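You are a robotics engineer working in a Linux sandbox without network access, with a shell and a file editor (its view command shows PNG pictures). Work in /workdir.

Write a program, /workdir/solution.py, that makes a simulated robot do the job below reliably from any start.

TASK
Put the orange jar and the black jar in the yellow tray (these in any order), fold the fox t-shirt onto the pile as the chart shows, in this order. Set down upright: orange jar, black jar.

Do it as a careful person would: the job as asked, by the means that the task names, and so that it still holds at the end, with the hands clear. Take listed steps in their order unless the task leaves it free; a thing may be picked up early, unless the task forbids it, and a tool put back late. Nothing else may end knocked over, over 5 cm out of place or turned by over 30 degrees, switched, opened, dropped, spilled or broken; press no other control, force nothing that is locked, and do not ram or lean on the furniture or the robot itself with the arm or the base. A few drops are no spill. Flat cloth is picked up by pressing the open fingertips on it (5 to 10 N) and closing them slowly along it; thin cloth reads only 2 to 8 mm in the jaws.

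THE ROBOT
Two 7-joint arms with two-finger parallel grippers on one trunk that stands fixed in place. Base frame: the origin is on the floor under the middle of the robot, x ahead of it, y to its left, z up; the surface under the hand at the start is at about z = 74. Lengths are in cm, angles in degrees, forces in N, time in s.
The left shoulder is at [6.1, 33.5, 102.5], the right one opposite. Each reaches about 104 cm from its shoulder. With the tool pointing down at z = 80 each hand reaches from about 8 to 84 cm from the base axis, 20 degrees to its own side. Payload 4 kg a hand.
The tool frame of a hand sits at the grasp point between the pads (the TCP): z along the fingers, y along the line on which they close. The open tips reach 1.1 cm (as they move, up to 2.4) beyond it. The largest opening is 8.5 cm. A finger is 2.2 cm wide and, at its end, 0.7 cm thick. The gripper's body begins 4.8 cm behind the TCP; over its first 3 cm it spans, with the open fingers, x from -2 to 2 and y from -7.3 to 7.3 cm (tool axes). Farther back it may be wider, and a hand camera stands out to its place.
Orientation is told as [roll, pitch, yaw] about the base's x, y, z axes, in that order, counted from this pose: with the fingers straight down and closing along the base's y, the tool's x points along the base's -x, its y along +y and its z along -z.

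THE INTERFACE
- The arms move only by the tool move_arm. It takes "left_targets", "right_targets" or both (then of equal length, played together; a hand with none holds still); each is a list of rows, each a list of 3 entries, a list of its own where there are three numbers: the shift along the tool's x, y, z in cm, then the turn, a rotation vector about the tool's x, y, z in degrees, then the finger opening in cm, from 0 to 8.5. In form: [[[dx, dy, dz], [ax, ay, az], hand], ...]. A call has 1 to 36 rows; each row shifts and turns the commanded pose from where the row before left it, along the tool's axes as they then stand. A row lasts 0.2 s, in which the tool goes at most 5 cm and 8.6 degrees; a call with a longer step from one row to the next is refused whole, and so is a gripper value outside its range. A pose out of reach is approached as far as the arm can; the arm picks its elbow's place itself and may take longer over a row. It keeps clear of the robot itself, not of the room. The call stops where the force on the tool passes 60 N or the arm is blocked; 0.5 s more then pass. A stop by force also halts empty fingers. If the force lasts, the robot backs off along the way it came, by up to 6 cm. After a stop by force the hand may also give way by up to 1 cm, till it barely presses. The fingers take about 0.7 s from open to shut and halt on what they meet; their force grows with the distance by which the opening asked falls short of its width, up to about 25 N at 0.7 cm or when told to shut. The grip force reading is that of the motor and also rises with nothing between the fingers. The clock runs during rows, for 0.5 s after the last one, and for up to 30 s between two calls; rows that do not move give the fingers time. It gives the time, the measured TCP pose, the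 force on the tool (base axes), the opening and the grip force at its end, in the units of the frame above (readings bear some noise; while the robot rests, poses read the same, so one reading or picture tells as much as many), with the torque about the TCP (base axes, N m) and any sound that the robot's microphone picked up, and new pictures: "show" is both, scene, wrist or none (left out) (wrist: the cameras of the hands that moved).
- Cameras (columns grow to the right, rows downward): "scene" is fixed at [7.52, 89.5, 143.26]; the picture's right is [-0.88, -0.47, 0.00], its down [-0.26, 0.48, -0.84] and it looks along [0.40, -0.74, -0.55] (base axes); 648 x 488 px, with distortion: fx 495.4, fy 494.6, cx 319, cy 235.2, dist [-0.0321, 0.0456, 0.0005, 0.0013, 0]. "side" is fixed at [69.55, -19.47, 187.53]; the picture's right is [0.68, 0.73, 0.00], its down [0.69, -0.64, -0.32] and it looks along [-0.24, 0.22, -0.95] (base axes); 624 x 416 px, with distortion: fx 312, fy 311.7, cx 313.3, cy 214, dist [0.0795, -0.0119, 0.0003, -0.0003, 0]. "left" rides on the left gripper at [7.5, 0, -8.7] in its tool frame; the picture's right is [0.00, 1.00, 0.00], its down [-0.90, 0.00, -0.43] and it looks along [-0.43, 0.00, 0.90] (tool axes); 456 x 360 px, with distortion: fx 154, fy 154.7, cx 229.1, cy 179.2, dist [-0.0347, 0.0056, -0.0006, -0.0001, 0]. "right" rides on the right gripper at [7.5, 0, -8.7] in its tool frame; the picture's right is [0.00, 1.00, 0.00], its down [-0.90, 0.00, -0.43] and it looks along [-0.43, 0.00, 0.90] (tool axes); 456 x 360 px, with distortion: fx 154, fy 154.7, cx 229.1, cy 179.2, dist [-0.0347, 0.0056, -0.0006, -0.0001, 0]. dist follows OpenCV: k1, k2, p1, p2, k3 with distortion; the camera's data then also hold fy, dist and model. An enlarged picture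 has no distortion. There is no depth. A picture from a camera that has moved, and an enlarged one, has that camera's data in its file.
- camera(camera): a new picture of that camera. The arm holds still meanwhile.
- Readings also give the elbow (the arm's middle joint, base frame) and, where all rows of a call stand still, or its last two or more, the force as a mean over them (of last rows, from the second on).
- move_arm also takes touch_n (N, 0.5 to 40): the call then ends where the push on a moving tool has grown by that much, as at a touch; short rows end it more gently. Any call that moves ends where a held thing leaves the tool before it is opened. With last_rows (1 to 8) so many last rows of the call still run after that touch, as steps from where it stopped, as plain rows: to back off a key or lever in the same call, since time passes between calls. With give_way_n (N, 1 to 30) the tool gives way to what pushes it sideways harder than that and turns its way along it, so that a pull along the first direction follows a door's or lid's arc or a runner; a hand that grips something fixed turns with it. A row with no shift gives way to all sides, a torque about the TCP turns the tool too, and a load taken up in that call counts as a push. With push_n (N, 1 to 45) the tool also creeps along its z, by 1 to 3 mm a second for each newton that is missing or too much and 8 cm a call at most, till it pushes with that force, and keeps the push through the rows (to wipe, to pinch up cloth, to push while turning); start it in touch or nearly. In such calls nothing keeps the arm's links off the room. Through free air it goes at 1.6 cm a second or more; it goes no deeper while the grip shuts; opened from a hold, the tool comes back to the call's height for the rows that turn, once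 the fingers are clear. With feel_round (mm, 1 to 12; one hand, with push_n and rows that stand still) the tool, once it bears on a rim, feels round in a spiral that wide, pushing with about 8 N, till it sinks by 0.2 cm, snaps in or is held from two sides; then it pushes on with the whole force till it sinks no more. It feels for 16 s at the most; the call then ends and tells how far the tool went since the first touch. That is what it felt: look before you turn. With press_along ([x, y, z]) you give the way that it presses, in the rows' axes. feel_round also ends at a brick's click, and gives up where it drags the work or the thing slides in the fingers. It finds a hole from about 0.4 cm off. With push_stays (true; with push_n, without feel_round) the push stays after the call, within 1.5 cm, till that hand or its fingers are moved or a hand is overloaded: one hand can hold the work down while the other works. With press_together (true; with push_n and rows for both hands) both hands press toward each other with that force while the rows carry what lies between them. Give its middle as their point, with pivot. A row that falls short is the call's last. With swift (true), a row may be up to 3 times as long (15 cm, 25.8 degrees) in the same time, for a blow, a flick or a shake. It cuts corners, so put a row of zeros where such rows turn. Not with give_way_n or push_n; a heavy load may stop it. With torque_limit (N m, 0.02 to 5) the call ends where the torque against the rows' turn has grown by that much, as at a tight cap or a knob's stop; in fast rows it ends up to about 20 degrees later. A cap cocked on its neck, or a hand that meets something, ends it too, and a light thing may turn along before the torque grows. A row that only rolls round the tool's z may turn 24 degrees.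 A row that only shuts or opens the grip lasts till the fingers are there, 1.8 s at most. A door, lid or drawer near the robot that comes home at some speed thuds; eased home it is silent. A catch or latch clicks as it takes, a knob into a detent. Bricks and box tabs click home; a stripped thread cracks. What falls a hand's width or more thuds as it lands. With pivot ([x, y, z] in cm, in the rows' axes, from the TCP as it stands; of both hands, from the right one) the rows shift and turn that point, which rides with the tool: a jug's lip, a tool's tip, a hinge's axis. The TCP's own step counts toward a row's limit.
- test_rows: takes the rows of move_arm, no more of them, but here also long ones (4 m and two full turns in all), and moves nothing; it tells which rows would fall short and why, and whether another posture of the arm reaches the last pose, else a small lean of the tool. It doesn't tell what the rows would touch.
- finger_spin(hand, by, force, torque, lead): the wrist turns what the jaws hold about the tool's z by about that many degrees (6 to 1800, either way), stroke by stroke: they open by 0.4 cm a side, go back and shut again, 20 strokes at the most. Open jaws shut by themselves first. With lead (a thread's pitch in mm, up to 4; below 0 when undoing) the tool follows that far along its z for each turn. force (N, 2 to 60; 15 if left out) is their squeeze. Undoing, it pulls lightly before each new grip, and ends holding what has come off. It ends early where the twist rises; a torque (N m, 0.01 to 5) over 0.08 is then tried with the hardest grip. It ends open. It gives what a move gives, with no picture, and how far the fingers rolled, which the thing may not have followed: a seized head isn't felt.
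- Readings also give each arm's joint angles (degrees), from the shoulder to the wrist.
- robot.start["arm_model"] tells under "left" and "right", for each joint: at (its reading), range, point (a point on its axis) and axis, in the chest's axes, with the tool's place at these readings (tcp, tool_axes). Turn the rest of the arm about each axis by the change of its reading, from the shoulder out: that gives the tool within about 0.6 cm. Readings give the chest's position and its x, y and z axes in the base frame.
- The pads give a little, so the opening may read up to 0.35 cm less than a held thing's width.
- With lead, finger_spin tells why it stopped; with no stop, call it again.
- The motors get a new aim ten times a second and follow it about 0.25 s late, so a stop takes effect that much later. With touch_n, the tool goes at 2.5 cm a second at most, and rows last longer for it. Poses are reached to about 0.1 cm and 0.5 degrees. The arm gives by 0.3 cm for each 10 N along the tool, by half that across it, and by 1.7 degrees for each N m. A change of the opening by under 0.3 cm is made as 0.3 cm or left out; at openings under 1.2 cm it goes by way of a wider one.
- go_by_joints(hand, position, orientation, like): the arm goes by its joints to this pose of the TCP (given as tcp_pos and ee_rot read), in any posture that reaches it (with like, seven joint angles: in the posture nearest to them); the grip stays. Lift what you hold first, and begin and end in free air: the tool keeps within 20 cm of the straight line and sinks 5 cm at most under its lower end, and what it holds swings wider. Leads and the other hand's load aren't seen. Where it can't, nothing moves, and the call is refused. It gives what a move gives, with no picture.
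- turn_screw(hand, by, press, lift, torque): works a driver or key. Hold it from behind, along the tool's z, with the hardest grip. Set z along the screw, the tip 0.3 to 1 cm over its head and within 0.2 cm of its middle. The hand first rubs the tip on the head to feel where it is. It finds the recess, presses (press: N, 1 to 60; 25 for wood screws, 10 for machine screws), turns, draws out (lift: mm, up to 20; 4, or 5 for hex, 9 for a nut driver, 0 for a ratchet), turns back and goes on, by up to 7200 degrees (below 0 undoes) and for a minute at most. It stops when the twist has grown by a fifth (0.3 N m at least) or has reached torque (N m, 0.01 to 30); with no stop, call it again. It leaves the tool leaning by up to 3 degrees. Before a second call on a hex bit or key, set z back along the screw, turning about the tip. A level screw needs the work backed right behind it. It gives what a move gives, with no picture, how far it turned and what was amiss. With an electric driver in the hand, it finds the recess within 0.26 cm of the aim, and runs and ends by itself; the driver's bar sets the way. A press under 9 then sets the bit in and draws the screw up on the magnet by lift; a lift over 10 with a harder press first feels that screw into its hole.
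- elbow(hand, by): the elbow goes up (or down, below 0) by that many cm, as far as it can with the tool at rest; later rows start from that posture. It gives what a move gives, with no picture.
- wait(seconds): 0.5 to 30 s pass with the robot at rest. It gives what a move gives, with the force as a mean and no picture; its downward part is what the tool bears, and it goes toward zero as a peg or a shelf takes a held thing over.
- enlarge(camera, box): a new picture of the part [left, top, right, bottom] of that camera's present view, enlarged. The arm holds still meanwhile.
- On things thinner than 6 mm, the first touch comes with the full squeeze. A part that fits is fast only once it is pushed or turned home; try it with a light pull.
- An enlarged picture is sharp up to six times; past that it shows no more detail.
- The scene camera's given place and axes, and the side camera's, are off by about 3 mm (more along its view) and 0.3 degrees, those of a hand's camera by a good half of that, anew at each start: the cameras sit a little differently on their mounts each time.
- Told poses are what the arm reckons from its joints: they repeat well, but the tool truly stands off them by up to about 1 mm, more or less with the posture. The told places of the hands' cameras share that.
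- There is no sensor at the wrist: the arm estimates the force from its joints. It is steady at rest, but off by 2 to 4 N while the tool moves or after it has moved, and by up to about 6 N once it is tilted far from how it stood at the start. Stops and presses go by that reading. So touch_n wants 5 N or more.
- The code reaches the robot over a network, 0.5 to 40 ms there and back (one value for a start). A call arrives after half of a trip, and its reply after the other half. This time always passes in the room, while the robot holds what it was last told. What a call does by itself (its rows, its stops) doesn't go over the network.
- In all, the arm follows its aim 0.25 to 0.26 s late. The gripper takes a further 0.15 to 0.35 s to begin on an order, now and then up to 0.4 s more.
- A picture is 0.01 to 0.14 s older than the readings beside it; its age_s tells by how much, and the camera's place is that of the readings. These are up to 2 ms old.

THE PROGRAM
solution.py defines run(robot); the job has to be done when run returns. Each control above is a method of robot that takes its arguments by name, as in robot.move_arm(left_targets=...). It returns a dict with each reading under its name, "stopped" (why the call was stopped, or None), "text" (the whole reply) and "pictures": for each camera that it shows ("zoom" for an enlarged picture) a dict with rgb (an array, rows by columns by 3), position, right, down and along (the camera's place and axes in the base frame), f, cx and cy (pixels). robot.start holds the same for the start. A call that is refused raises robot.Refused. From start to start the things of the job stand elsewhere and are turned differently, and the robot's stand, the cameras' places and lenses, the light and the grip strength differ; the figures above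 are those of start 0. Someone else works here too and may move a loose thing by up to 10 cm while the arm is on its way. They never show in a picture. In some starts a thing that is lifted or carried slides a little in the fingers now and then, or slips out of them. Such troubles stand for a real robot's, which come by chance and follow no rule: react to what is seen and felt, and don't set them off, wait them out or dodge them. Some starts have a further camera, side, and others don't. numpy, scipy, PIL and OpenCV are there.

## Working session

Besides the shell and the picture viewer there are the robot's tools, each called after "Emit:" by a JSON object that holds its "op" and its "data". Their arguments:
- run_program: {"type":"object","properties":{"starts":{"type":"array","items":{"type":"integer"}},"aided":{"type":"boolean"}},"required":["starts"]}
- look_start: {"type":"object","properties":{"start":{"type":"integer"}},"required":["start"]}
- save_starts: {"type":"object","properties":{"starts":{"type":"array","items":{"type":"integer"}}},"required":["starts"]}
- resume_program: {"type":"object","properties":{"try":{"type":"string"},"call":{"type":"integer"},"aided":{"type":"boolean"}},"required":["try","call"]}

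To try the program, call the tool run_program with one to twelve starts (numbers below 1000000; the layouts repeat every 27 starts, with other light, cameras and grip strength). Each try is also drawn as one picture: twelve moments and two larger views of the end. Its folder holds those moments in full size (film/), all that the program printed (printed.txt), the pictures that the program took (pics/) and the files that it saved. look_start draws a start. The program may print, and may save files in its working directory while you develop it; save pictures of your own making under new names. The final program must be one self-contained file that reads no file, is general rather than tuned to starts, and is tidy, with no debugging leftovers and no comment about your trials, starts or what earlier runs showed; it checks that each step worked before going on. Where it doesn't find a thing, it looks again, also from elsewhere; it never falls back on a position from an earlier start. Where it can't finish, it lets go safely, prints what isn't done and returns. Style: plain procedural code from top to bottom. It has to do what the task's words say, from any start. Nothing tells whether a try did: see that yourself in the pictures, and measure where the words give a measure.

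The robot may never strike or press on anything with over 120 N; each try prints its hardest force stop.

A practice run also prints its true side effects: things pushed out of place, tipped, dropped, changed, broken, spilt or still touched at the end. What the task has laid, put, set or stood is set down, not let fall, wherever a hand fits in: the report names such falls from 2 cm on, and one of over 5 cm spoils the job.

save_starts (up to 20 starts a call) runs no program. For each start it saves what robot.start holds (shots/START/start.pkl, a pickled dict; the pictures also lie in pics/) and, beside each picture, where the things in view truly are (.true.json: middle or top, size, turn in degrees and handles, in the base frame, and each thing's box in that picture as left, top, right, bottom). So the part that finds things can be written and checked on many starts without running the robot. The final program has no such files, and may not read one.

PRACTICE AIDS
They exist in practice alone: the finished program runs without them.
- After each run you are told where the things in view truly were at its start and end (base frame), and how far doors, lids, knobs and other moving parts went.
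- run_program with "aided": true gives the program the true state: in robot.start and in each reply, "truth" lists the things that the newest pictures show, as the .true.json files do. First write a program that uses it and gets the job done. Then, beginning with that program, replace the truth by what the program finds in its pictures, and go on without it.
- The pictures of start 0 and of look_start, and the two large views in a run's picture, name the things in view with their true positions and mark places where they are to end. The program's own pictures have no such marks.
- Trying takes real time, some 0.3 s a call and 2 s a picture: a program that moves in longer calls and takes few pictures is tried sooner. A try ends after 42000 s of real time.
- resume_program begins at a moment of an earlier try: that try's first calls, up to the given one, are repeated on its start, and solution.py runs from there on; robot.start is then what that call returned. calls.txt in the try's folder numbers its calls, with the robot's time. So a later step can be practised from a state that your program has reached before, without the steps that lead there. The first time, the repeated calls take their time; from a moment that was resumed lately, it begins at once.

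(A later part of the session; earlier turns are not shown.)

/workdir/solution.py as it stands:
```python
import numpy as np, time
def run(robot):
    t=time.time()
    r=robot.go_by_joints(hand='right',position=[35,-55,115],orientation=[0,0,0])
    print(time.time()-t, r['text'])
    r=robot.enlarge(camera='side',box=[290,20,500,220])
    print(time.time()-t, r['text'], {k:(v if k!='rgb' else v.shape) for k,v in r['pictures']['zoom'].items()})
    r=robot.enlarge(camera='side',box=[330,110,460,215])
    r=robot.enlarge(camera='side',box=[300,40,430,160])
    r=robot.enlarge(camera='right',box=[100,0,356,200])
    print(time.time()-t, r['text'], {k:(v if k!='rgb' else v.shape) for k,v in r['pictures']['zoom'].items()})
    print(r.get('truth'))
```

View /workdir/tmp/m_scene1.jpg

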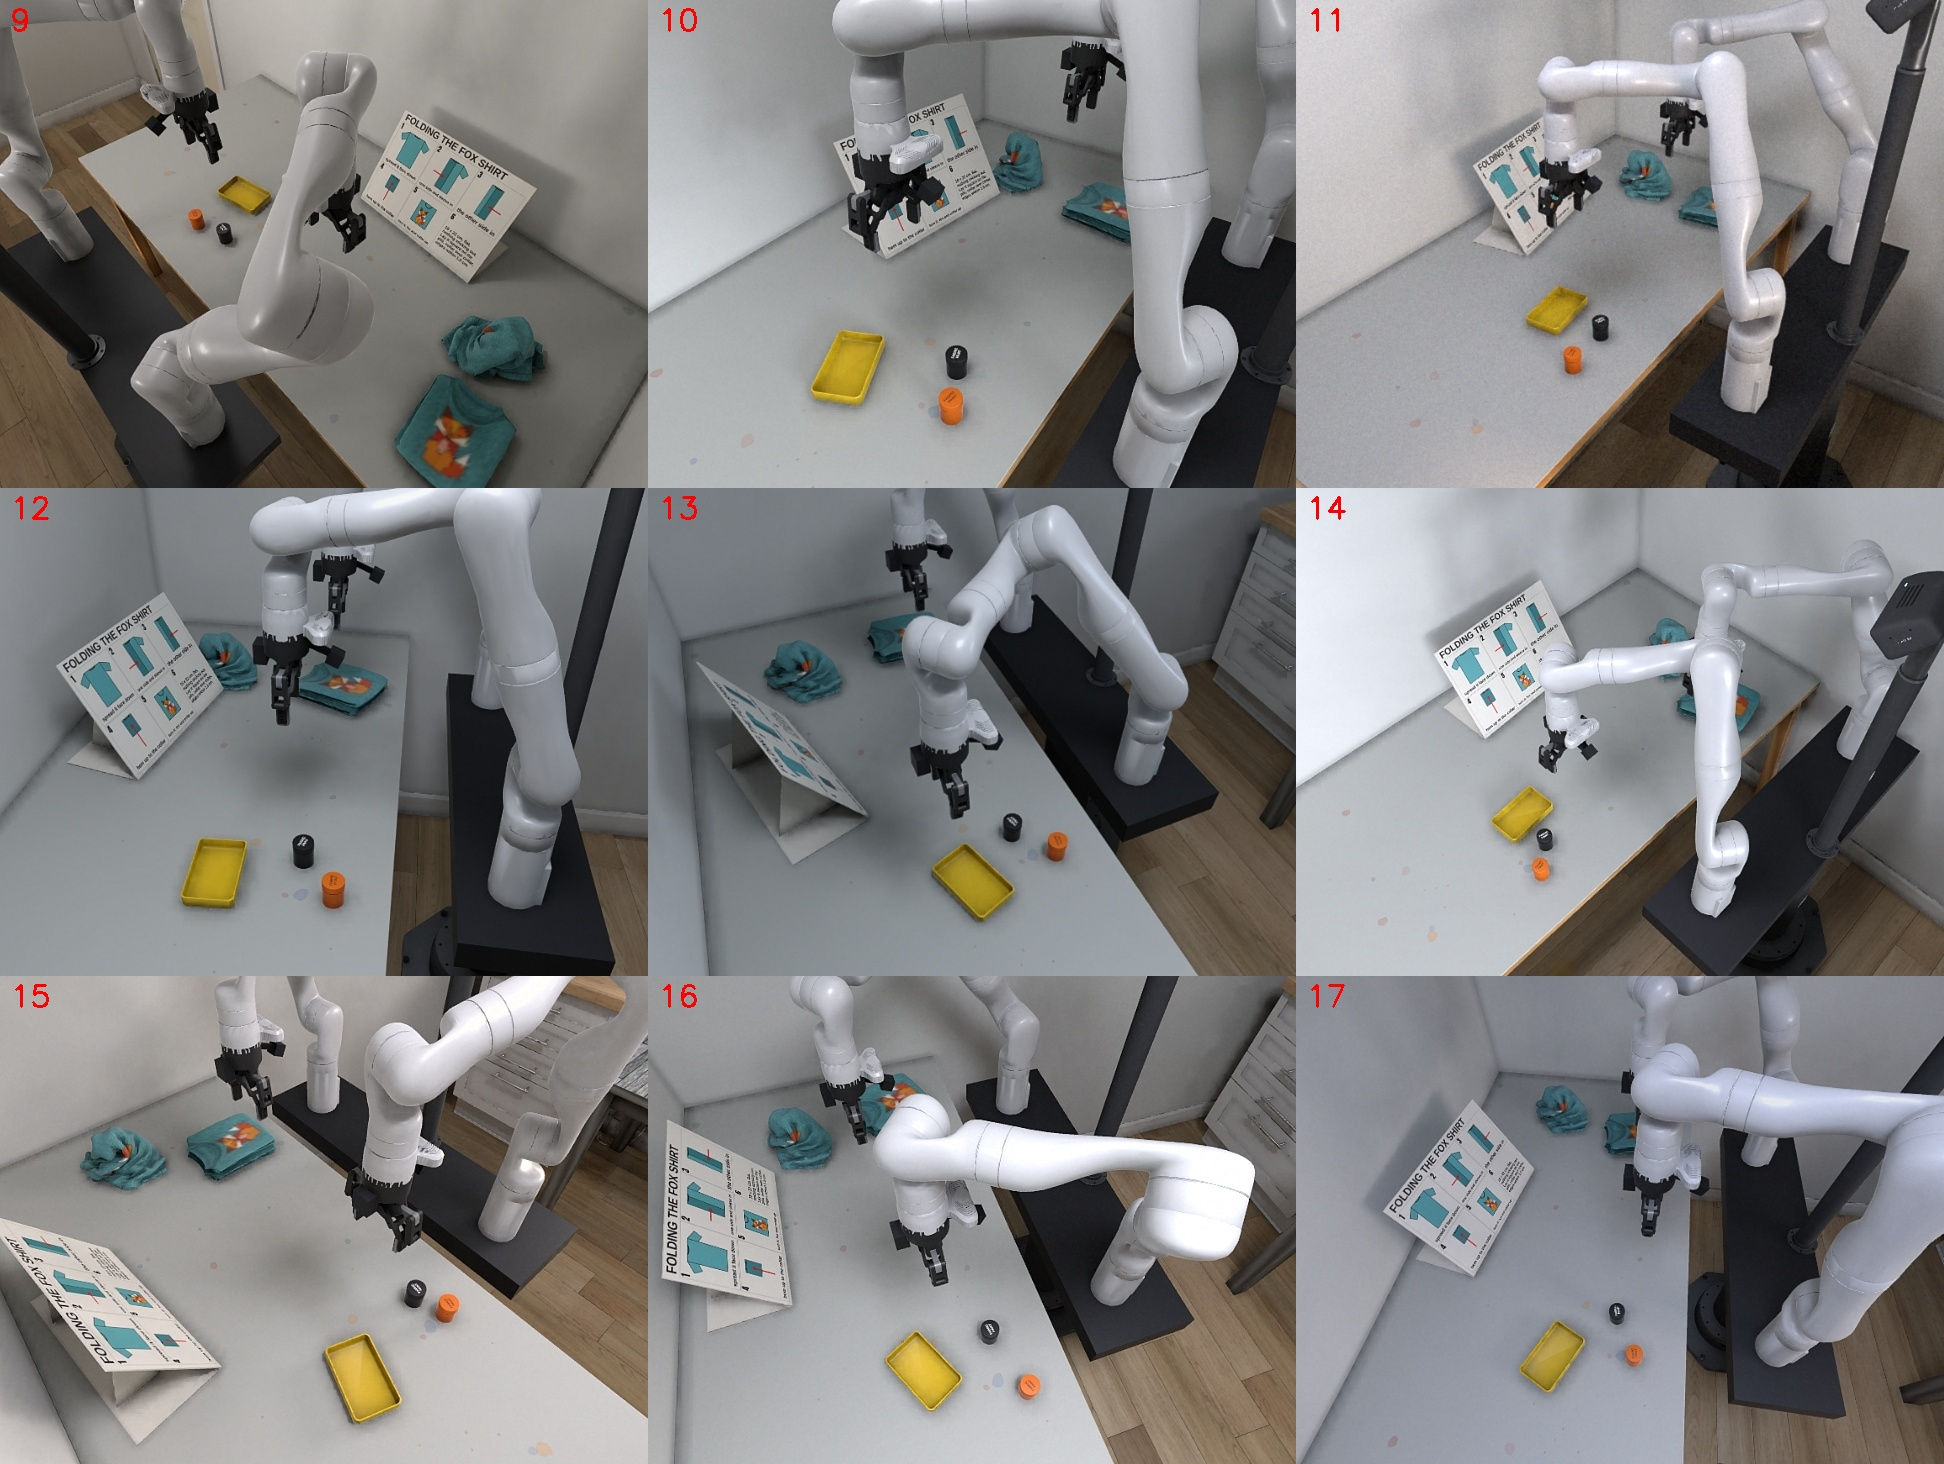

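```bash
cd /workdir; ls -R runs/003_start2 | head -50; cat runs/003_start2/calls.txt; python3 -c "
import cv2,glob,numpy as np
f=sorted(glob.glob('runs/003_start2/pics/*zoom*.png'))
ims=[cv2.imread(x) for x in f]
ims=[cv2.resize(i,(int(i.shape[1]*500/i.shape[0]),500)) for i in ims]
cv2.imwrite('tmp/a.png',np.hstack(ims[:2]))
"
```

```text
runs/003_start2:
calls.txt
film
film.png
pics
printed.txt
solution.py

runs/003_start2/film:
00_0s.png
01_0s.png
02_0s.png
03_15s.png
04_15s.png
05_15s.png
06_15s.png
07_15s.png
08_15s.png
09_15s.png
10_15s.png
11_15s.png

runs/003_start2/pics:
000_left.json
000_left.png
000_right.json
000_right.png
000_scene.json
000_scene.png
000_side.json
000_side.png
003_zoom.json
003_zoom.png
004_zoom.json
004_zoom.png
005_zoom.json
005_zoom.png
006_zoom.json
006_zoom.png
1 14.8 s go_by_joints
2 14.8 s enlarge
3 14.9 s enlarge
4 14.9 s enlarge
5 14.9 s enlarge
```

View /workdir/tmp/a.png

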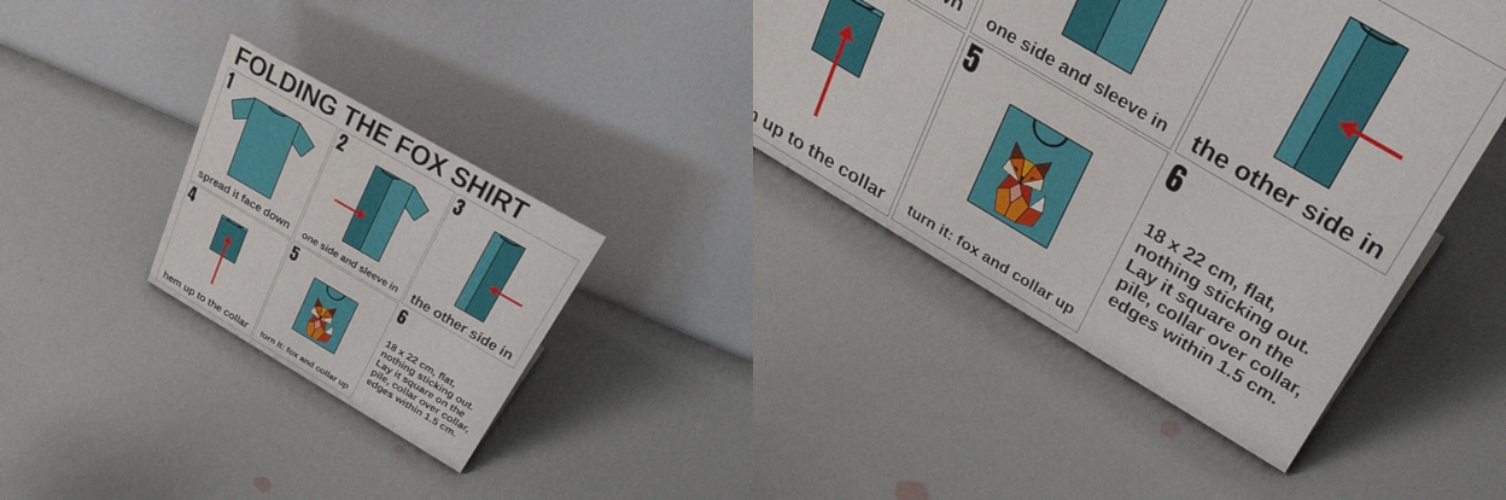

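```bash
cd /workdir
cat > dev/lib0.py <<'E'
import numpy as np, time, pickle, cv2
from scipy.spatial.transform import Rotation as Rot
R0=np.diag([-1.,1.,-1.])
S={}
def ori(yaw=0,pitch=0,roll=0):
    return Rot.from_euler('xyz',[roll,pitch,yaw],degrees=True).as_matrix()@R0
def init(robot):
    S['robot']=robot; S['r']=robot.start; S['t0']=time.time()
    S['w']={h:(0 if robot.start[h+'_width']<1.5 else min(8.5,robot.start[h+'_width'])) for h in('left','right')}
def pose(h):
    r=S['r']; e=r[h+'_ee_rot']
    return np.array(r[h+'_tcp_pos'],float), ori(e[2],e[1],e[0])
def rep(tag=''):
    r=S['r']
    print(f"[{time.time()-S['t0']:.0f}s t={r['t']}] {tag}", ' | '.join(f"{h[0]} {r[h+'_tcp_pos']} {r[h+'_ee_rot']} F{r[h+'_ft_force']} w{r[h+'_width']} g{r[h+'_grip_force']}" for h in S.get('last',('left','right'))), r['stopped'] or '',flush=True)
def truth(r):
    for t in r.get('truth') or []:
        if t['name']=='fox t-shirt': print('   ',{k:v for k,v in t.items() if k in('centre','own_corners','neck','lies_open','top_z')})
def move(left=None,right=None,step=4.5,ang=8,tag='',**kw):
    ways={h:(w if isinstance(w,list) else [w]) for h,w in(('left',left),('right',right)) if w is not None}
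    cur={h:pose(h)+(S['w'][h],) for h in ways}; rows={h:[] for h in ways}
    for i in range(max(len(w) for w in ways.values())):
        n=1; nxt={}
        for h,w in ways.items():
            q=tuple(w[min(i,len(w)-1)])+(None,None)
            q=[cur[h][k] if q[k] is None else q[k] for k in range(3)]; q[0]=np.array(q[0],float); nxt[h]=q
            n=max(n,int(np.ceil(np.linalg.norm(q[0]-cur[h][0])/step)),int(np.ceil(np.degrees(Rot.from_matrix(cur[h][1].T@q[1]).magnitude())/ang)))
        for h in ways:
            p,R,w=cur[h]; q=nxt[h]; rv=Rot.from_matrix(R.T@q[1]).as_rotvec()/n
            for k in range(n):
                rows[h].append([(R.T@(q[0]-p)/n).tolist(),np.degrees(rv).tolist(),float(q[2])]); R=R@Rot.from_rotvec(rv).as_matrix()
            cur[h]=q
    N=len(next(iter(rows.values())))
    for a in range(0,N,36):
        S['r']=S['robot'].move_arm(**{h+'_targets':r[a:a+36] for h,r in rows.items()},**kw)
        if S['r']['stopped']: break
    for h in ways: S['w'][h]=cur[h][2]
    S['last']=list(ways); rep(tag); truth(S['r'])
    return S['r']
def cam(c,box=None,name=None):
    r=S['robot'].camera(camera=c) if box is None else S['robot'].enlarge(camera=c,box=[int(b) for b in box])
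    p=r['pictures'][c if box is None else 'zoom']; truth(r)
    if name: cv2.imwrite(name+'.png',p['rgb'][:,:,::-1]); pickle.dump(p,open(name+'.pkl','wb'))
    return p
def tr(name):
    return [t for t in S['robot'].start['truth'] if t['name']==name][0]
def proj(p,X):
    d=np.array(X)-p['position']; z=d@p['along']
    return np.array([p['cx']+p['f']*(d@p['right'])/z,p['cy']+p['f']*(d@p['down'])/z]),z
E
cat > dev/e1.py <<'E'
def run(robot):
    init(robot)
    import os; print(os.getcwd())
    t=tr('fox t-shirt'); c=np.array(t['centre']); n=np.array(t['neck'])
    a=np.degrees(np.arctan2(*(n-c)[1::-1]))
    move(right=([c[0]+3,c[1],108],ori(0)))
    cam('right',[160,65,300,175],'h0')
    move(right=([c[0]+3,c[1]+6,108],ori(0)))
    cam('right',[140,65,280,175],'h1')
    move(right=([n[0],n[1],92],ori(a)))
    cam('right',[140,70,320,210],'h2')
    d=(n-c); d[2]=0; d/=np.linalg.norm(d)
    g=n-d*2
    move(right=([g[0],g[1],92],ori(a,-5),5))
    move(right=([g[0],g[1],80],ori(a,-5),5))
    move(right=([g[0],g[1],74.5],ori(a,-5),5),touch_n=7,step=0.5)
    print(S['r']['text'])
    cam('right',None,'h3')
    move(right=[(None,None,w) for w in np.linspace(5,0,10)]+[(None,None,0)]*3,push_n=7)
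    print(S['r']['text'])
    cam('right',None,'h4')
    move(right=([g[0]-5,g[1],100],),step=3)
    cam('scene',None,'h5')
    move(right=([g[0]-15,g[1],130],),step=3)
    cam('scene',None,'h6')
    move(right=([45,-10,130],ori(0)),step=3)
    cam('scene',None,'h7')
    cam('left',None,'h8')
E
cat > dev/mon.py <<'E'
import sys,cv2,numpy as np,os
# usage: mon.py cols width files...
cols=int(sys.argv[1]); W=int(sys.argv[2]); fs=sys.argv[3:]
ims=[]
for f in fs:
    im=cv2.imread(f); im=cv2.resize(im,(W,int(im.shape[0]*W/im.shape[1])),interpolation=cv2.INTER_AREA if W<im.shape[1] else cv2.INTER_CUBIC)
    cv2.putText(im,f.replace('runs/','').replace('_start','s').replace('.png','').replace('.jpg','')[-30:],(3,14),0,0.45,(0,0,255),1); ims.append(im)
H=max(i.shape[0] for i in ims); ims=[np.pad(i,((0,H-i.shape[0]),(0,0),(0,0))) for i in ims]
while len(ims)%cols: ims.append(ims[0]*0)
cv2.imwrite('/workdir/tmp/a.jpg',np.vstack([np.hstack(ims[i:i+cols]) for i in range(0,len(ims),cols)]),[1,92])
E
cat dev/lib0.py dev/e1.py > solution.py
```

```text
(no output)
```

Emit:
{"op": "run_program", "data": {"starts": [15], "aided": true}}

```text
start 15: the program ran to its end; ended at 25 s after 19 calls; force stops 0; side effects: fox shirt is still touched; picture: runs/004_start15/film.png
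truly, at the start (base frame, cm): orange jar middle [34.6, 39.9, 76.6], turned -103.0 degrees; jar tray top [57.6, 38.3, 74.4], turned -109.0 degrees; black jar middle [37.0, 33.2, 76.6], turned -98.0 degrees; fox t-shirt middle [66.4, -47.2, 77.6], its own corners (two of the hem, then the upper outer ends) [[58.5, -47.8, 74.2], [65.6, -46.1, 74.2], [71.9, -56.0, 74.1], [60.2, -39.4, 74.1]], the middle of its top edge [74.7, -47.7, 74.5], 20% lying open; yellow tray middle [57.6, 38.3, 75.2], turned -109.0 degrees; folded shirt middle [39.8, -33.9, 77.1], turned -91.0 degrees; folded shirt middle [40.8, -33.7, 75.0], turned -93.0 degrees
truly, at the end (base frame, cm): orange jar middle [34.6, 39.9, 76.6], turned -103.0 degrees; jar tray top [57.6, 38.3, 74.4], turned -109.0 degrees; black jar middle [37.0, 33.2, 76.6], turned -98.0 degrees; fox t-shirt middle [47.2, -23.8, 118.2], its own corners (two of the hem, then the upper outer ends) [[47.8, -31.7, 103.1], [44.1, -22.4, 114.6], [50.6, -26.2, 114.2], [47.0, -21.3, 102.8]], the middle of its top edge [53.6, -24.7, 122.0], 11% lying open; yellow tray middle [57.6, 38.3, 75.2], turned -109.0 degrees
int angles: [-24.1, 20.0, -42.1, 92.6, 13.9, 72.8, 159.5]
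left_elbow: [18.5, 39.28, 142.21]
right_tcp_pos: [72.81, -47.76, 77.43]
right_ee_rot: [0.1, -5.0, -3.5]
right_ft_force: [-0.7, -0.6, 7.3]
right_mean force: [-1.26, -1.23, 7.07]
right_ft_torque: [-0.09, -0.33, 0.01]
right_width: 0.99
right_grip_force: 35.3
right_joint angles: [-33.3, 88.7, -97.3, 51.1, 95.3, 91.8, 158.9]
right_elbow: [40.5, -57.1, 104.09]
right joints allow a turn about the tool's z of: [330.0, -10.0]
chest position: [-0.02, 0.02, 102.48]
chest axes: [[1.0, 0.0, 0.0002], [0.0, 1.0, -0.0001], [-0.0002, 0.0001, 1.0]]
    {'centre': [66.8, -46.9, 76.7], 'top_z': 84.2, 'own_corners': [[58.5, -47.8, 74.2], [65.5, -46.1, 74.2], [72.2, -55.1, 74.3], [60.1, -39.4, 74.1]], 'lies_open': 0.19, 'neck': [75.4, -48.0, 74.9]}
[252s t=19.3]  r [67.6, -47.44, 99.53] [0.3, -4.8, -3.4] F[-1.1, -0.7, -1.3] w0.96 g34.6 
    {'centre': [63.4, -46.9, 92.4], 'top_z': 103.2, 'own_corners': [[62.2, -54.5, 77.5], [60.8, -44.9, 89.2], [67.5, -49.5, 88.4], [62.2, -44.1, 77.0]], 'lies_open': 0.12, 'neck': [70.1, -48.1, 96.2]}
    {'centre': [63.4, -46.9, 92.4], 'top_z': 103.2, 'own_corners': [[62.2, -54.5, 77.5], [60.8, -44.9, 89.2], [67.5, -49.5, 88.4], [62.2, -44.1, 77.0]], 'lies_open': 0.12, 'neck': [70.1, -48.1, 96.2]}
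[294s t=21.4]  r [61.54, -47.39, 117.87] [0.2, -5.2, -3.3] F[-0.5, 0.3, -1.5] w0.96 g34.4 
    {'centre': [57.7, -46.9, 110.6], 'top_z': 121.5, 'own_corners': [[57.5, -54.2, 95.5], [54.8, -45.1, 107.2], [61.5, -49.5, 106.7], [57.7, -44.1, 95.1]], 'lies_open': 0.11, 'neck': [64.1, -48.1, 114.6]}
    {'centre': [57.7, -46.9, 110.6], 'top_z': 121.5, 'own_corners': [[57.5, -54.2, 95.5], [54.8, -45.1, 107.2], [61.5, -49.5, 106.7], [57.7, -44.1, 95.1]], 'lies_open': 0.11, 'neck': [64.1, -48.1, 114.6]}
[364s t=24.6]  r [51.23, -24.02, 125.39] [0.0, -2.5, -1.3] F[-0.3, 0.4, -0.2] w0.96 g33.9 
    {'centre': [47.2, -23.8, 118.2], 'top_z': 129.1, 'own_corners': [[47.7, -31.6, 103.0], [44.0, -22.4, 114.6], [50.6, -26.1, 114.1], [46.5, -20.9, 102.8]], 'lies_open': 0.11, 'neck': [53.6, -24.7, 122.0]}
    {'centre': [47.2, -23.8, 118.2], 'top_z': 129.1, 'own_corners': [[47.7, -31.6, 103.0], [44.0, -22.4, 114.6], [50.6, -26.1, 114.1], [46.5, -20.9, 102.8]], 'lies_open': 0.11, 'neck': [53.6, -24.7, 122.0]}
    {'centre': [47.2, -23.8, 118.2], 'top_z': 129.1, 'own_corners': [[47.9, -31.7, 103.1], [44.1, -22.4, 114.6], [50.6, -26.2, 114.2], [46.9, -21.2, 102.8]], 'lies_open': 0.11, 'neck': [53.6, -24.7, 122.0]}
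```

```bash
cd /workdir; cd runs/004_start15; grep -E '^\[|^/' printed.txt; cat calls.txt; ls; python3 ../../dev/mon.py 3 600 h?.png
```

```text
/workdir/runs/004_start15
[7s t=4.9]  r [67.37, -44.53, 107.61] [-0.1, -0.4, -0.1] F[-1.0, 0.2, -0.1] w8.51 g0.0 
[8s t=5.6]  r [67.87, -43.56, 107.61] [-0.1, -0.4, -0.1] F[-1.0, 0.2, 0.2] w8.51 g0.1 
[13s t=7.5]  r [72.88, -46.63, 95.91] [-0.2, -0.3, -2.5] F[-2.1, -0.1, 0.3] w8.51 g0.0 
[15s t=8.4]  r [72.64, -47.5, 91.98] [0.0, -5.1, -3.9] F[-0.8, 0.7, -1.5] w5.06 g0.0 
[22s t=9.5]  r [72.73, -47.57, 80.04] [0.0, -5.1, -3.3] F[-2.1, 0.5, 0.7] w5.06 g0.0 
[61s t=11.9]  r [72.85, -47.71, 77.14] [-0.3, -5.0, -3.3] F[-1.1, 0.2, 1.7] w5.06 g0.7 stopped in row 9 (right hand): the force on the tool changed by as much as was asked; the commanded pose now lies on the row's line, as far along as the tool got
[203s t=17.2]  r [72.81, -47.76, 77.43] [0.1, -5.0, -3.5] F[-0.7, -0.6, 7.3] w0.99 g35.3 
[252s t=19.3]  r [67.6, -47.44, 99.53] [0.3, -4.8, -3.4] F[-1.1, -0.7, -1.3] w0.96 g34.6 
[294s t=21.4]  r [61.54, -47.39, 117.87] [0.2, -5.2, -3.3] F[-0.5, 0.3, -1.5] w0.96 g34.4 
[364s t=24.6]  r [51.23, -24.02, 125.39] [0.0, -2.5, -1.3] F[-0.3, 0.4, -0.2] w0.96 g33.9 
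1 4.9 s move_arm
2 4.9 s enlarge
3 5.6 s move_arm
4 5.6 s enlarge
5 7.5 s move_arm
6 7.5 s enlarge
7 8.4 s move_arm
8 9.5 s move_arm
9 11.9 s move_arm
10 11.9 s camera
11 17.2 s move_arm
12 17.2 s camera
13 19.3 s move_arm
14 19.3 s camera
15 21.4 s move_arm
16 21.4 s camera
17 24.6 s move_arm
18 24.6 s camera
19 24.6 s camera
calls.txt
film
film.png
h0.pkl
h0.png
h1.pkl
h1.png
h2.pkl
h2.png
h3.pkl
h3.png
h4.pkl
h4.png
h5.pkl
h5.png
h6.pkl
h6.png
h7.pkl
h7.png
h8.pkl
h8.png
pics
printed.txt
solution.py
```

View /workdir/tmp/a.jpg

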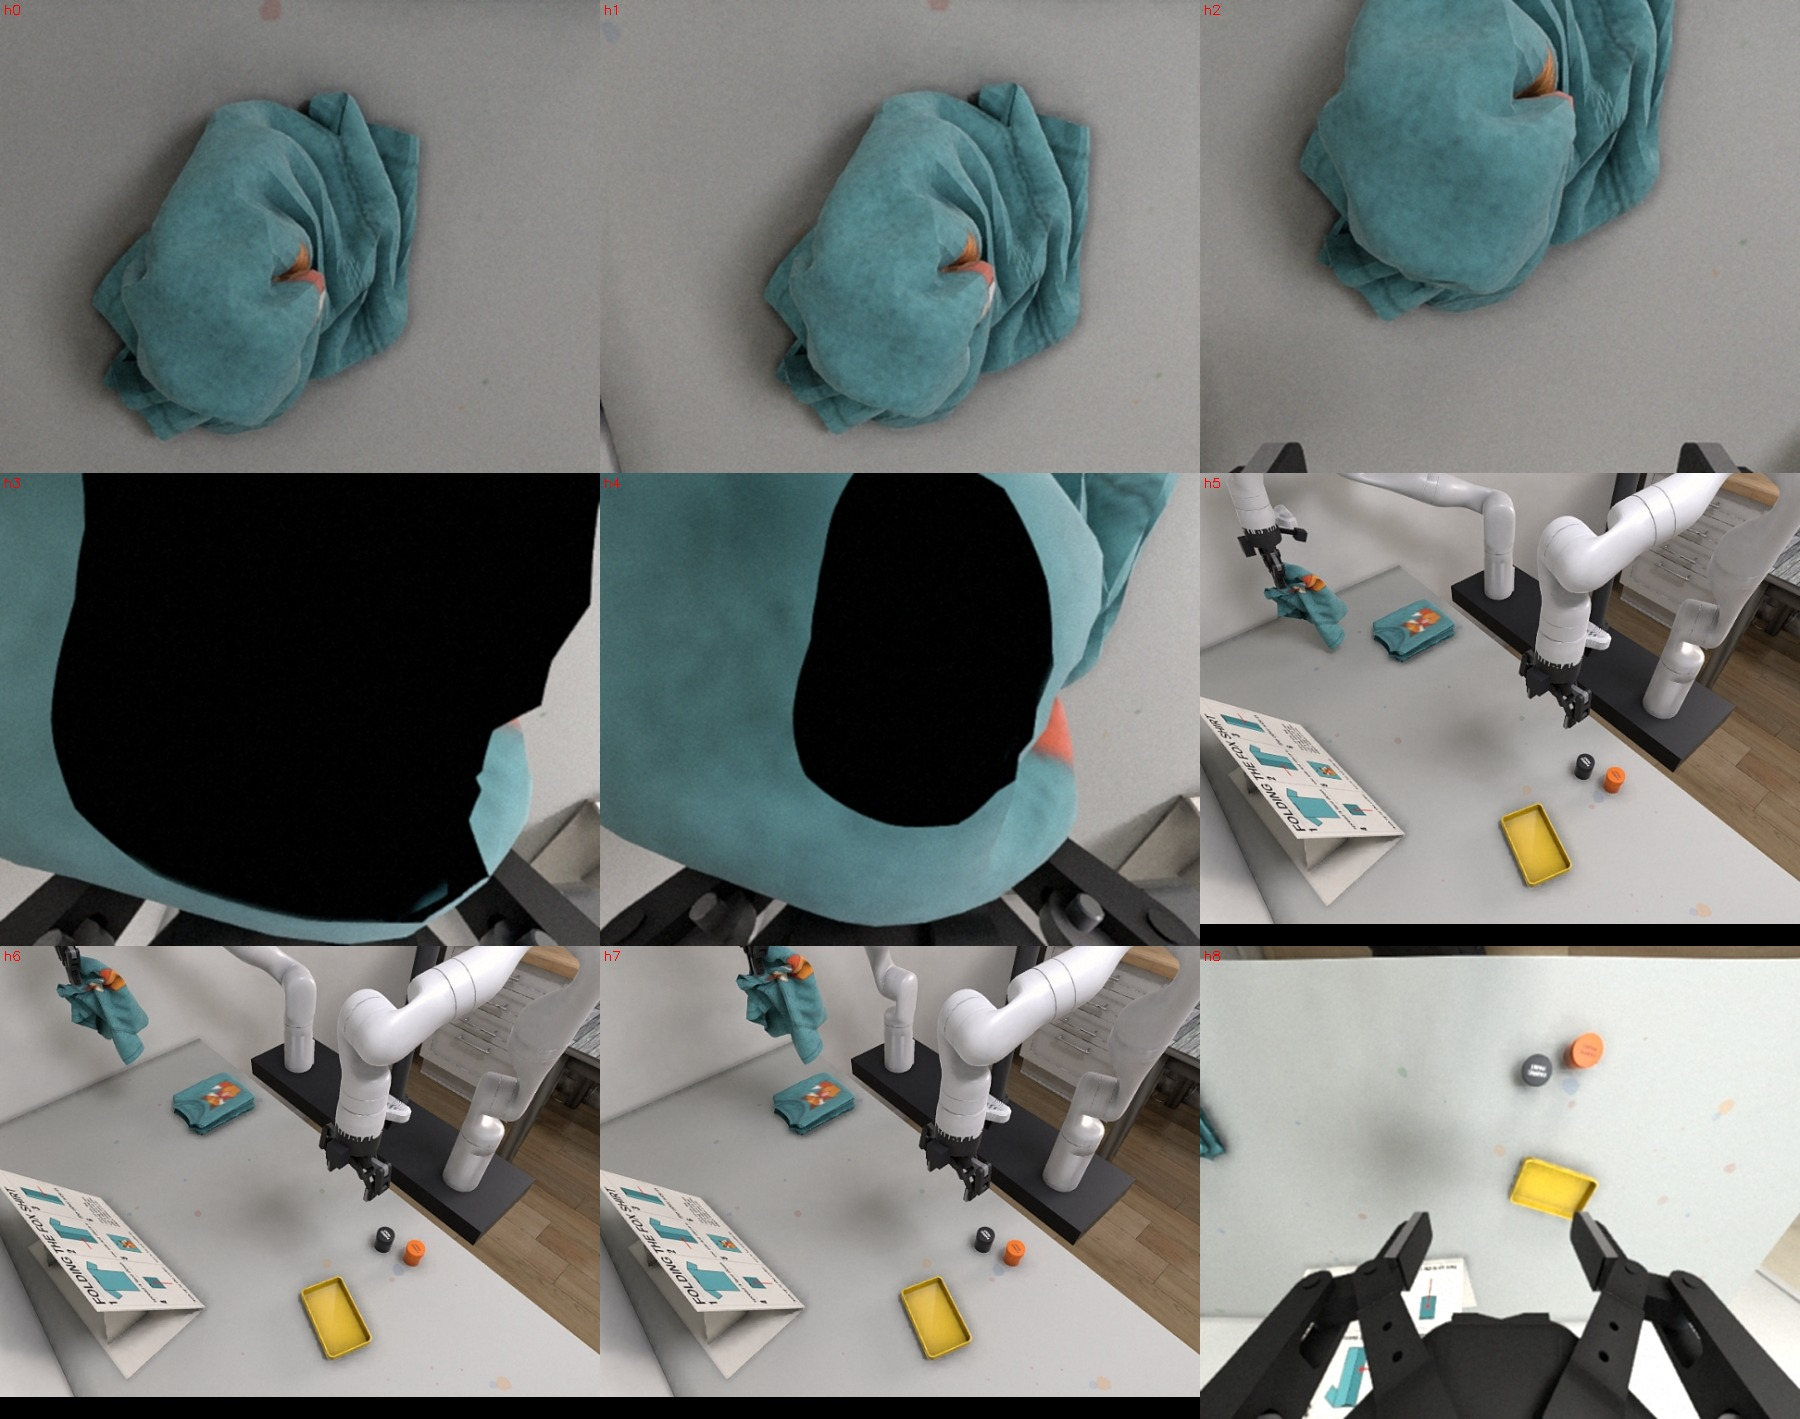

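```bash
cd /workdir
cat > dev/e2.py <<'E'
def run(robot):
    init(robot)
    import os; print(time.strftime('%X'))
    def tx():
        print('\n'.join(l for l in S['r']['text'].split('\n') if not l.startswith(('left','chest','right_ft','right_w','right_g','right_ee','right_tcp','t:'))))
    for q,st in (([45,-20,100],4.5),([45,-20,125],3),([65,-45,110],4.5),([65,-39,110],4.5),([45,-10,110],2)):
        print('want',q); move(right=(q,ori(0)),step=st); tx()
        S['r']=robot.wait(seconds=0.5); rep('wait')
    print(time.strftime('%X'))
E
cat dev/lib0.py dev/e2.py > solution.py; grep -v '^left\|^chest\|centre' runs/004_start15/printed.txt | sed -n 7,22p
```

```text
[61s t=11.9]  r [72.85, -47.71, 77.14] [-0.3, -5.0, -3.3] F[-1.1, 0.2, 1.7] w5.06 g0.7 stopped in row 9 (right hand): the force on the tool changed by as much as was asked; the commanded pose now lies on the row's line, as far along as the tool got
t: 11.9
right_tcp_pos: [72.85, -47.71, 77.14]
right_ee_rot: [-0.3, -5.0, -3.3]
right_ft_force: [-1.1, 0.2, 1.7]
right_ft_torque: [-0.12, -0.44, -0.1]
right_width: 5.06
right_grip_force: 0.7
right_joint angles: [-33.1, 89.1, -97.6, 51.3, 96.1, 91.9, 158.8]
right_elbow: [40.51, -57.01, 103.78]
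right joints allow a turn about the tool's z of: [330.0, -10.0]
stopped in row 9 (right hand): the force on the tool changed by as much as was asked; the commanded pose now lies on the row's line, as far along as the tool got
[203s t=17.2]  r [72.81, -47.76, 77.43] [0.1, -5.0, -3.5] F[-0.7, -0.6, 7.3] w0.99 g35.3 
t: 17.2
right_tcp_pos: [72.81, -47.76, 77.43]
right_ee_rot: [0.1, -5.0, -3.5]
```

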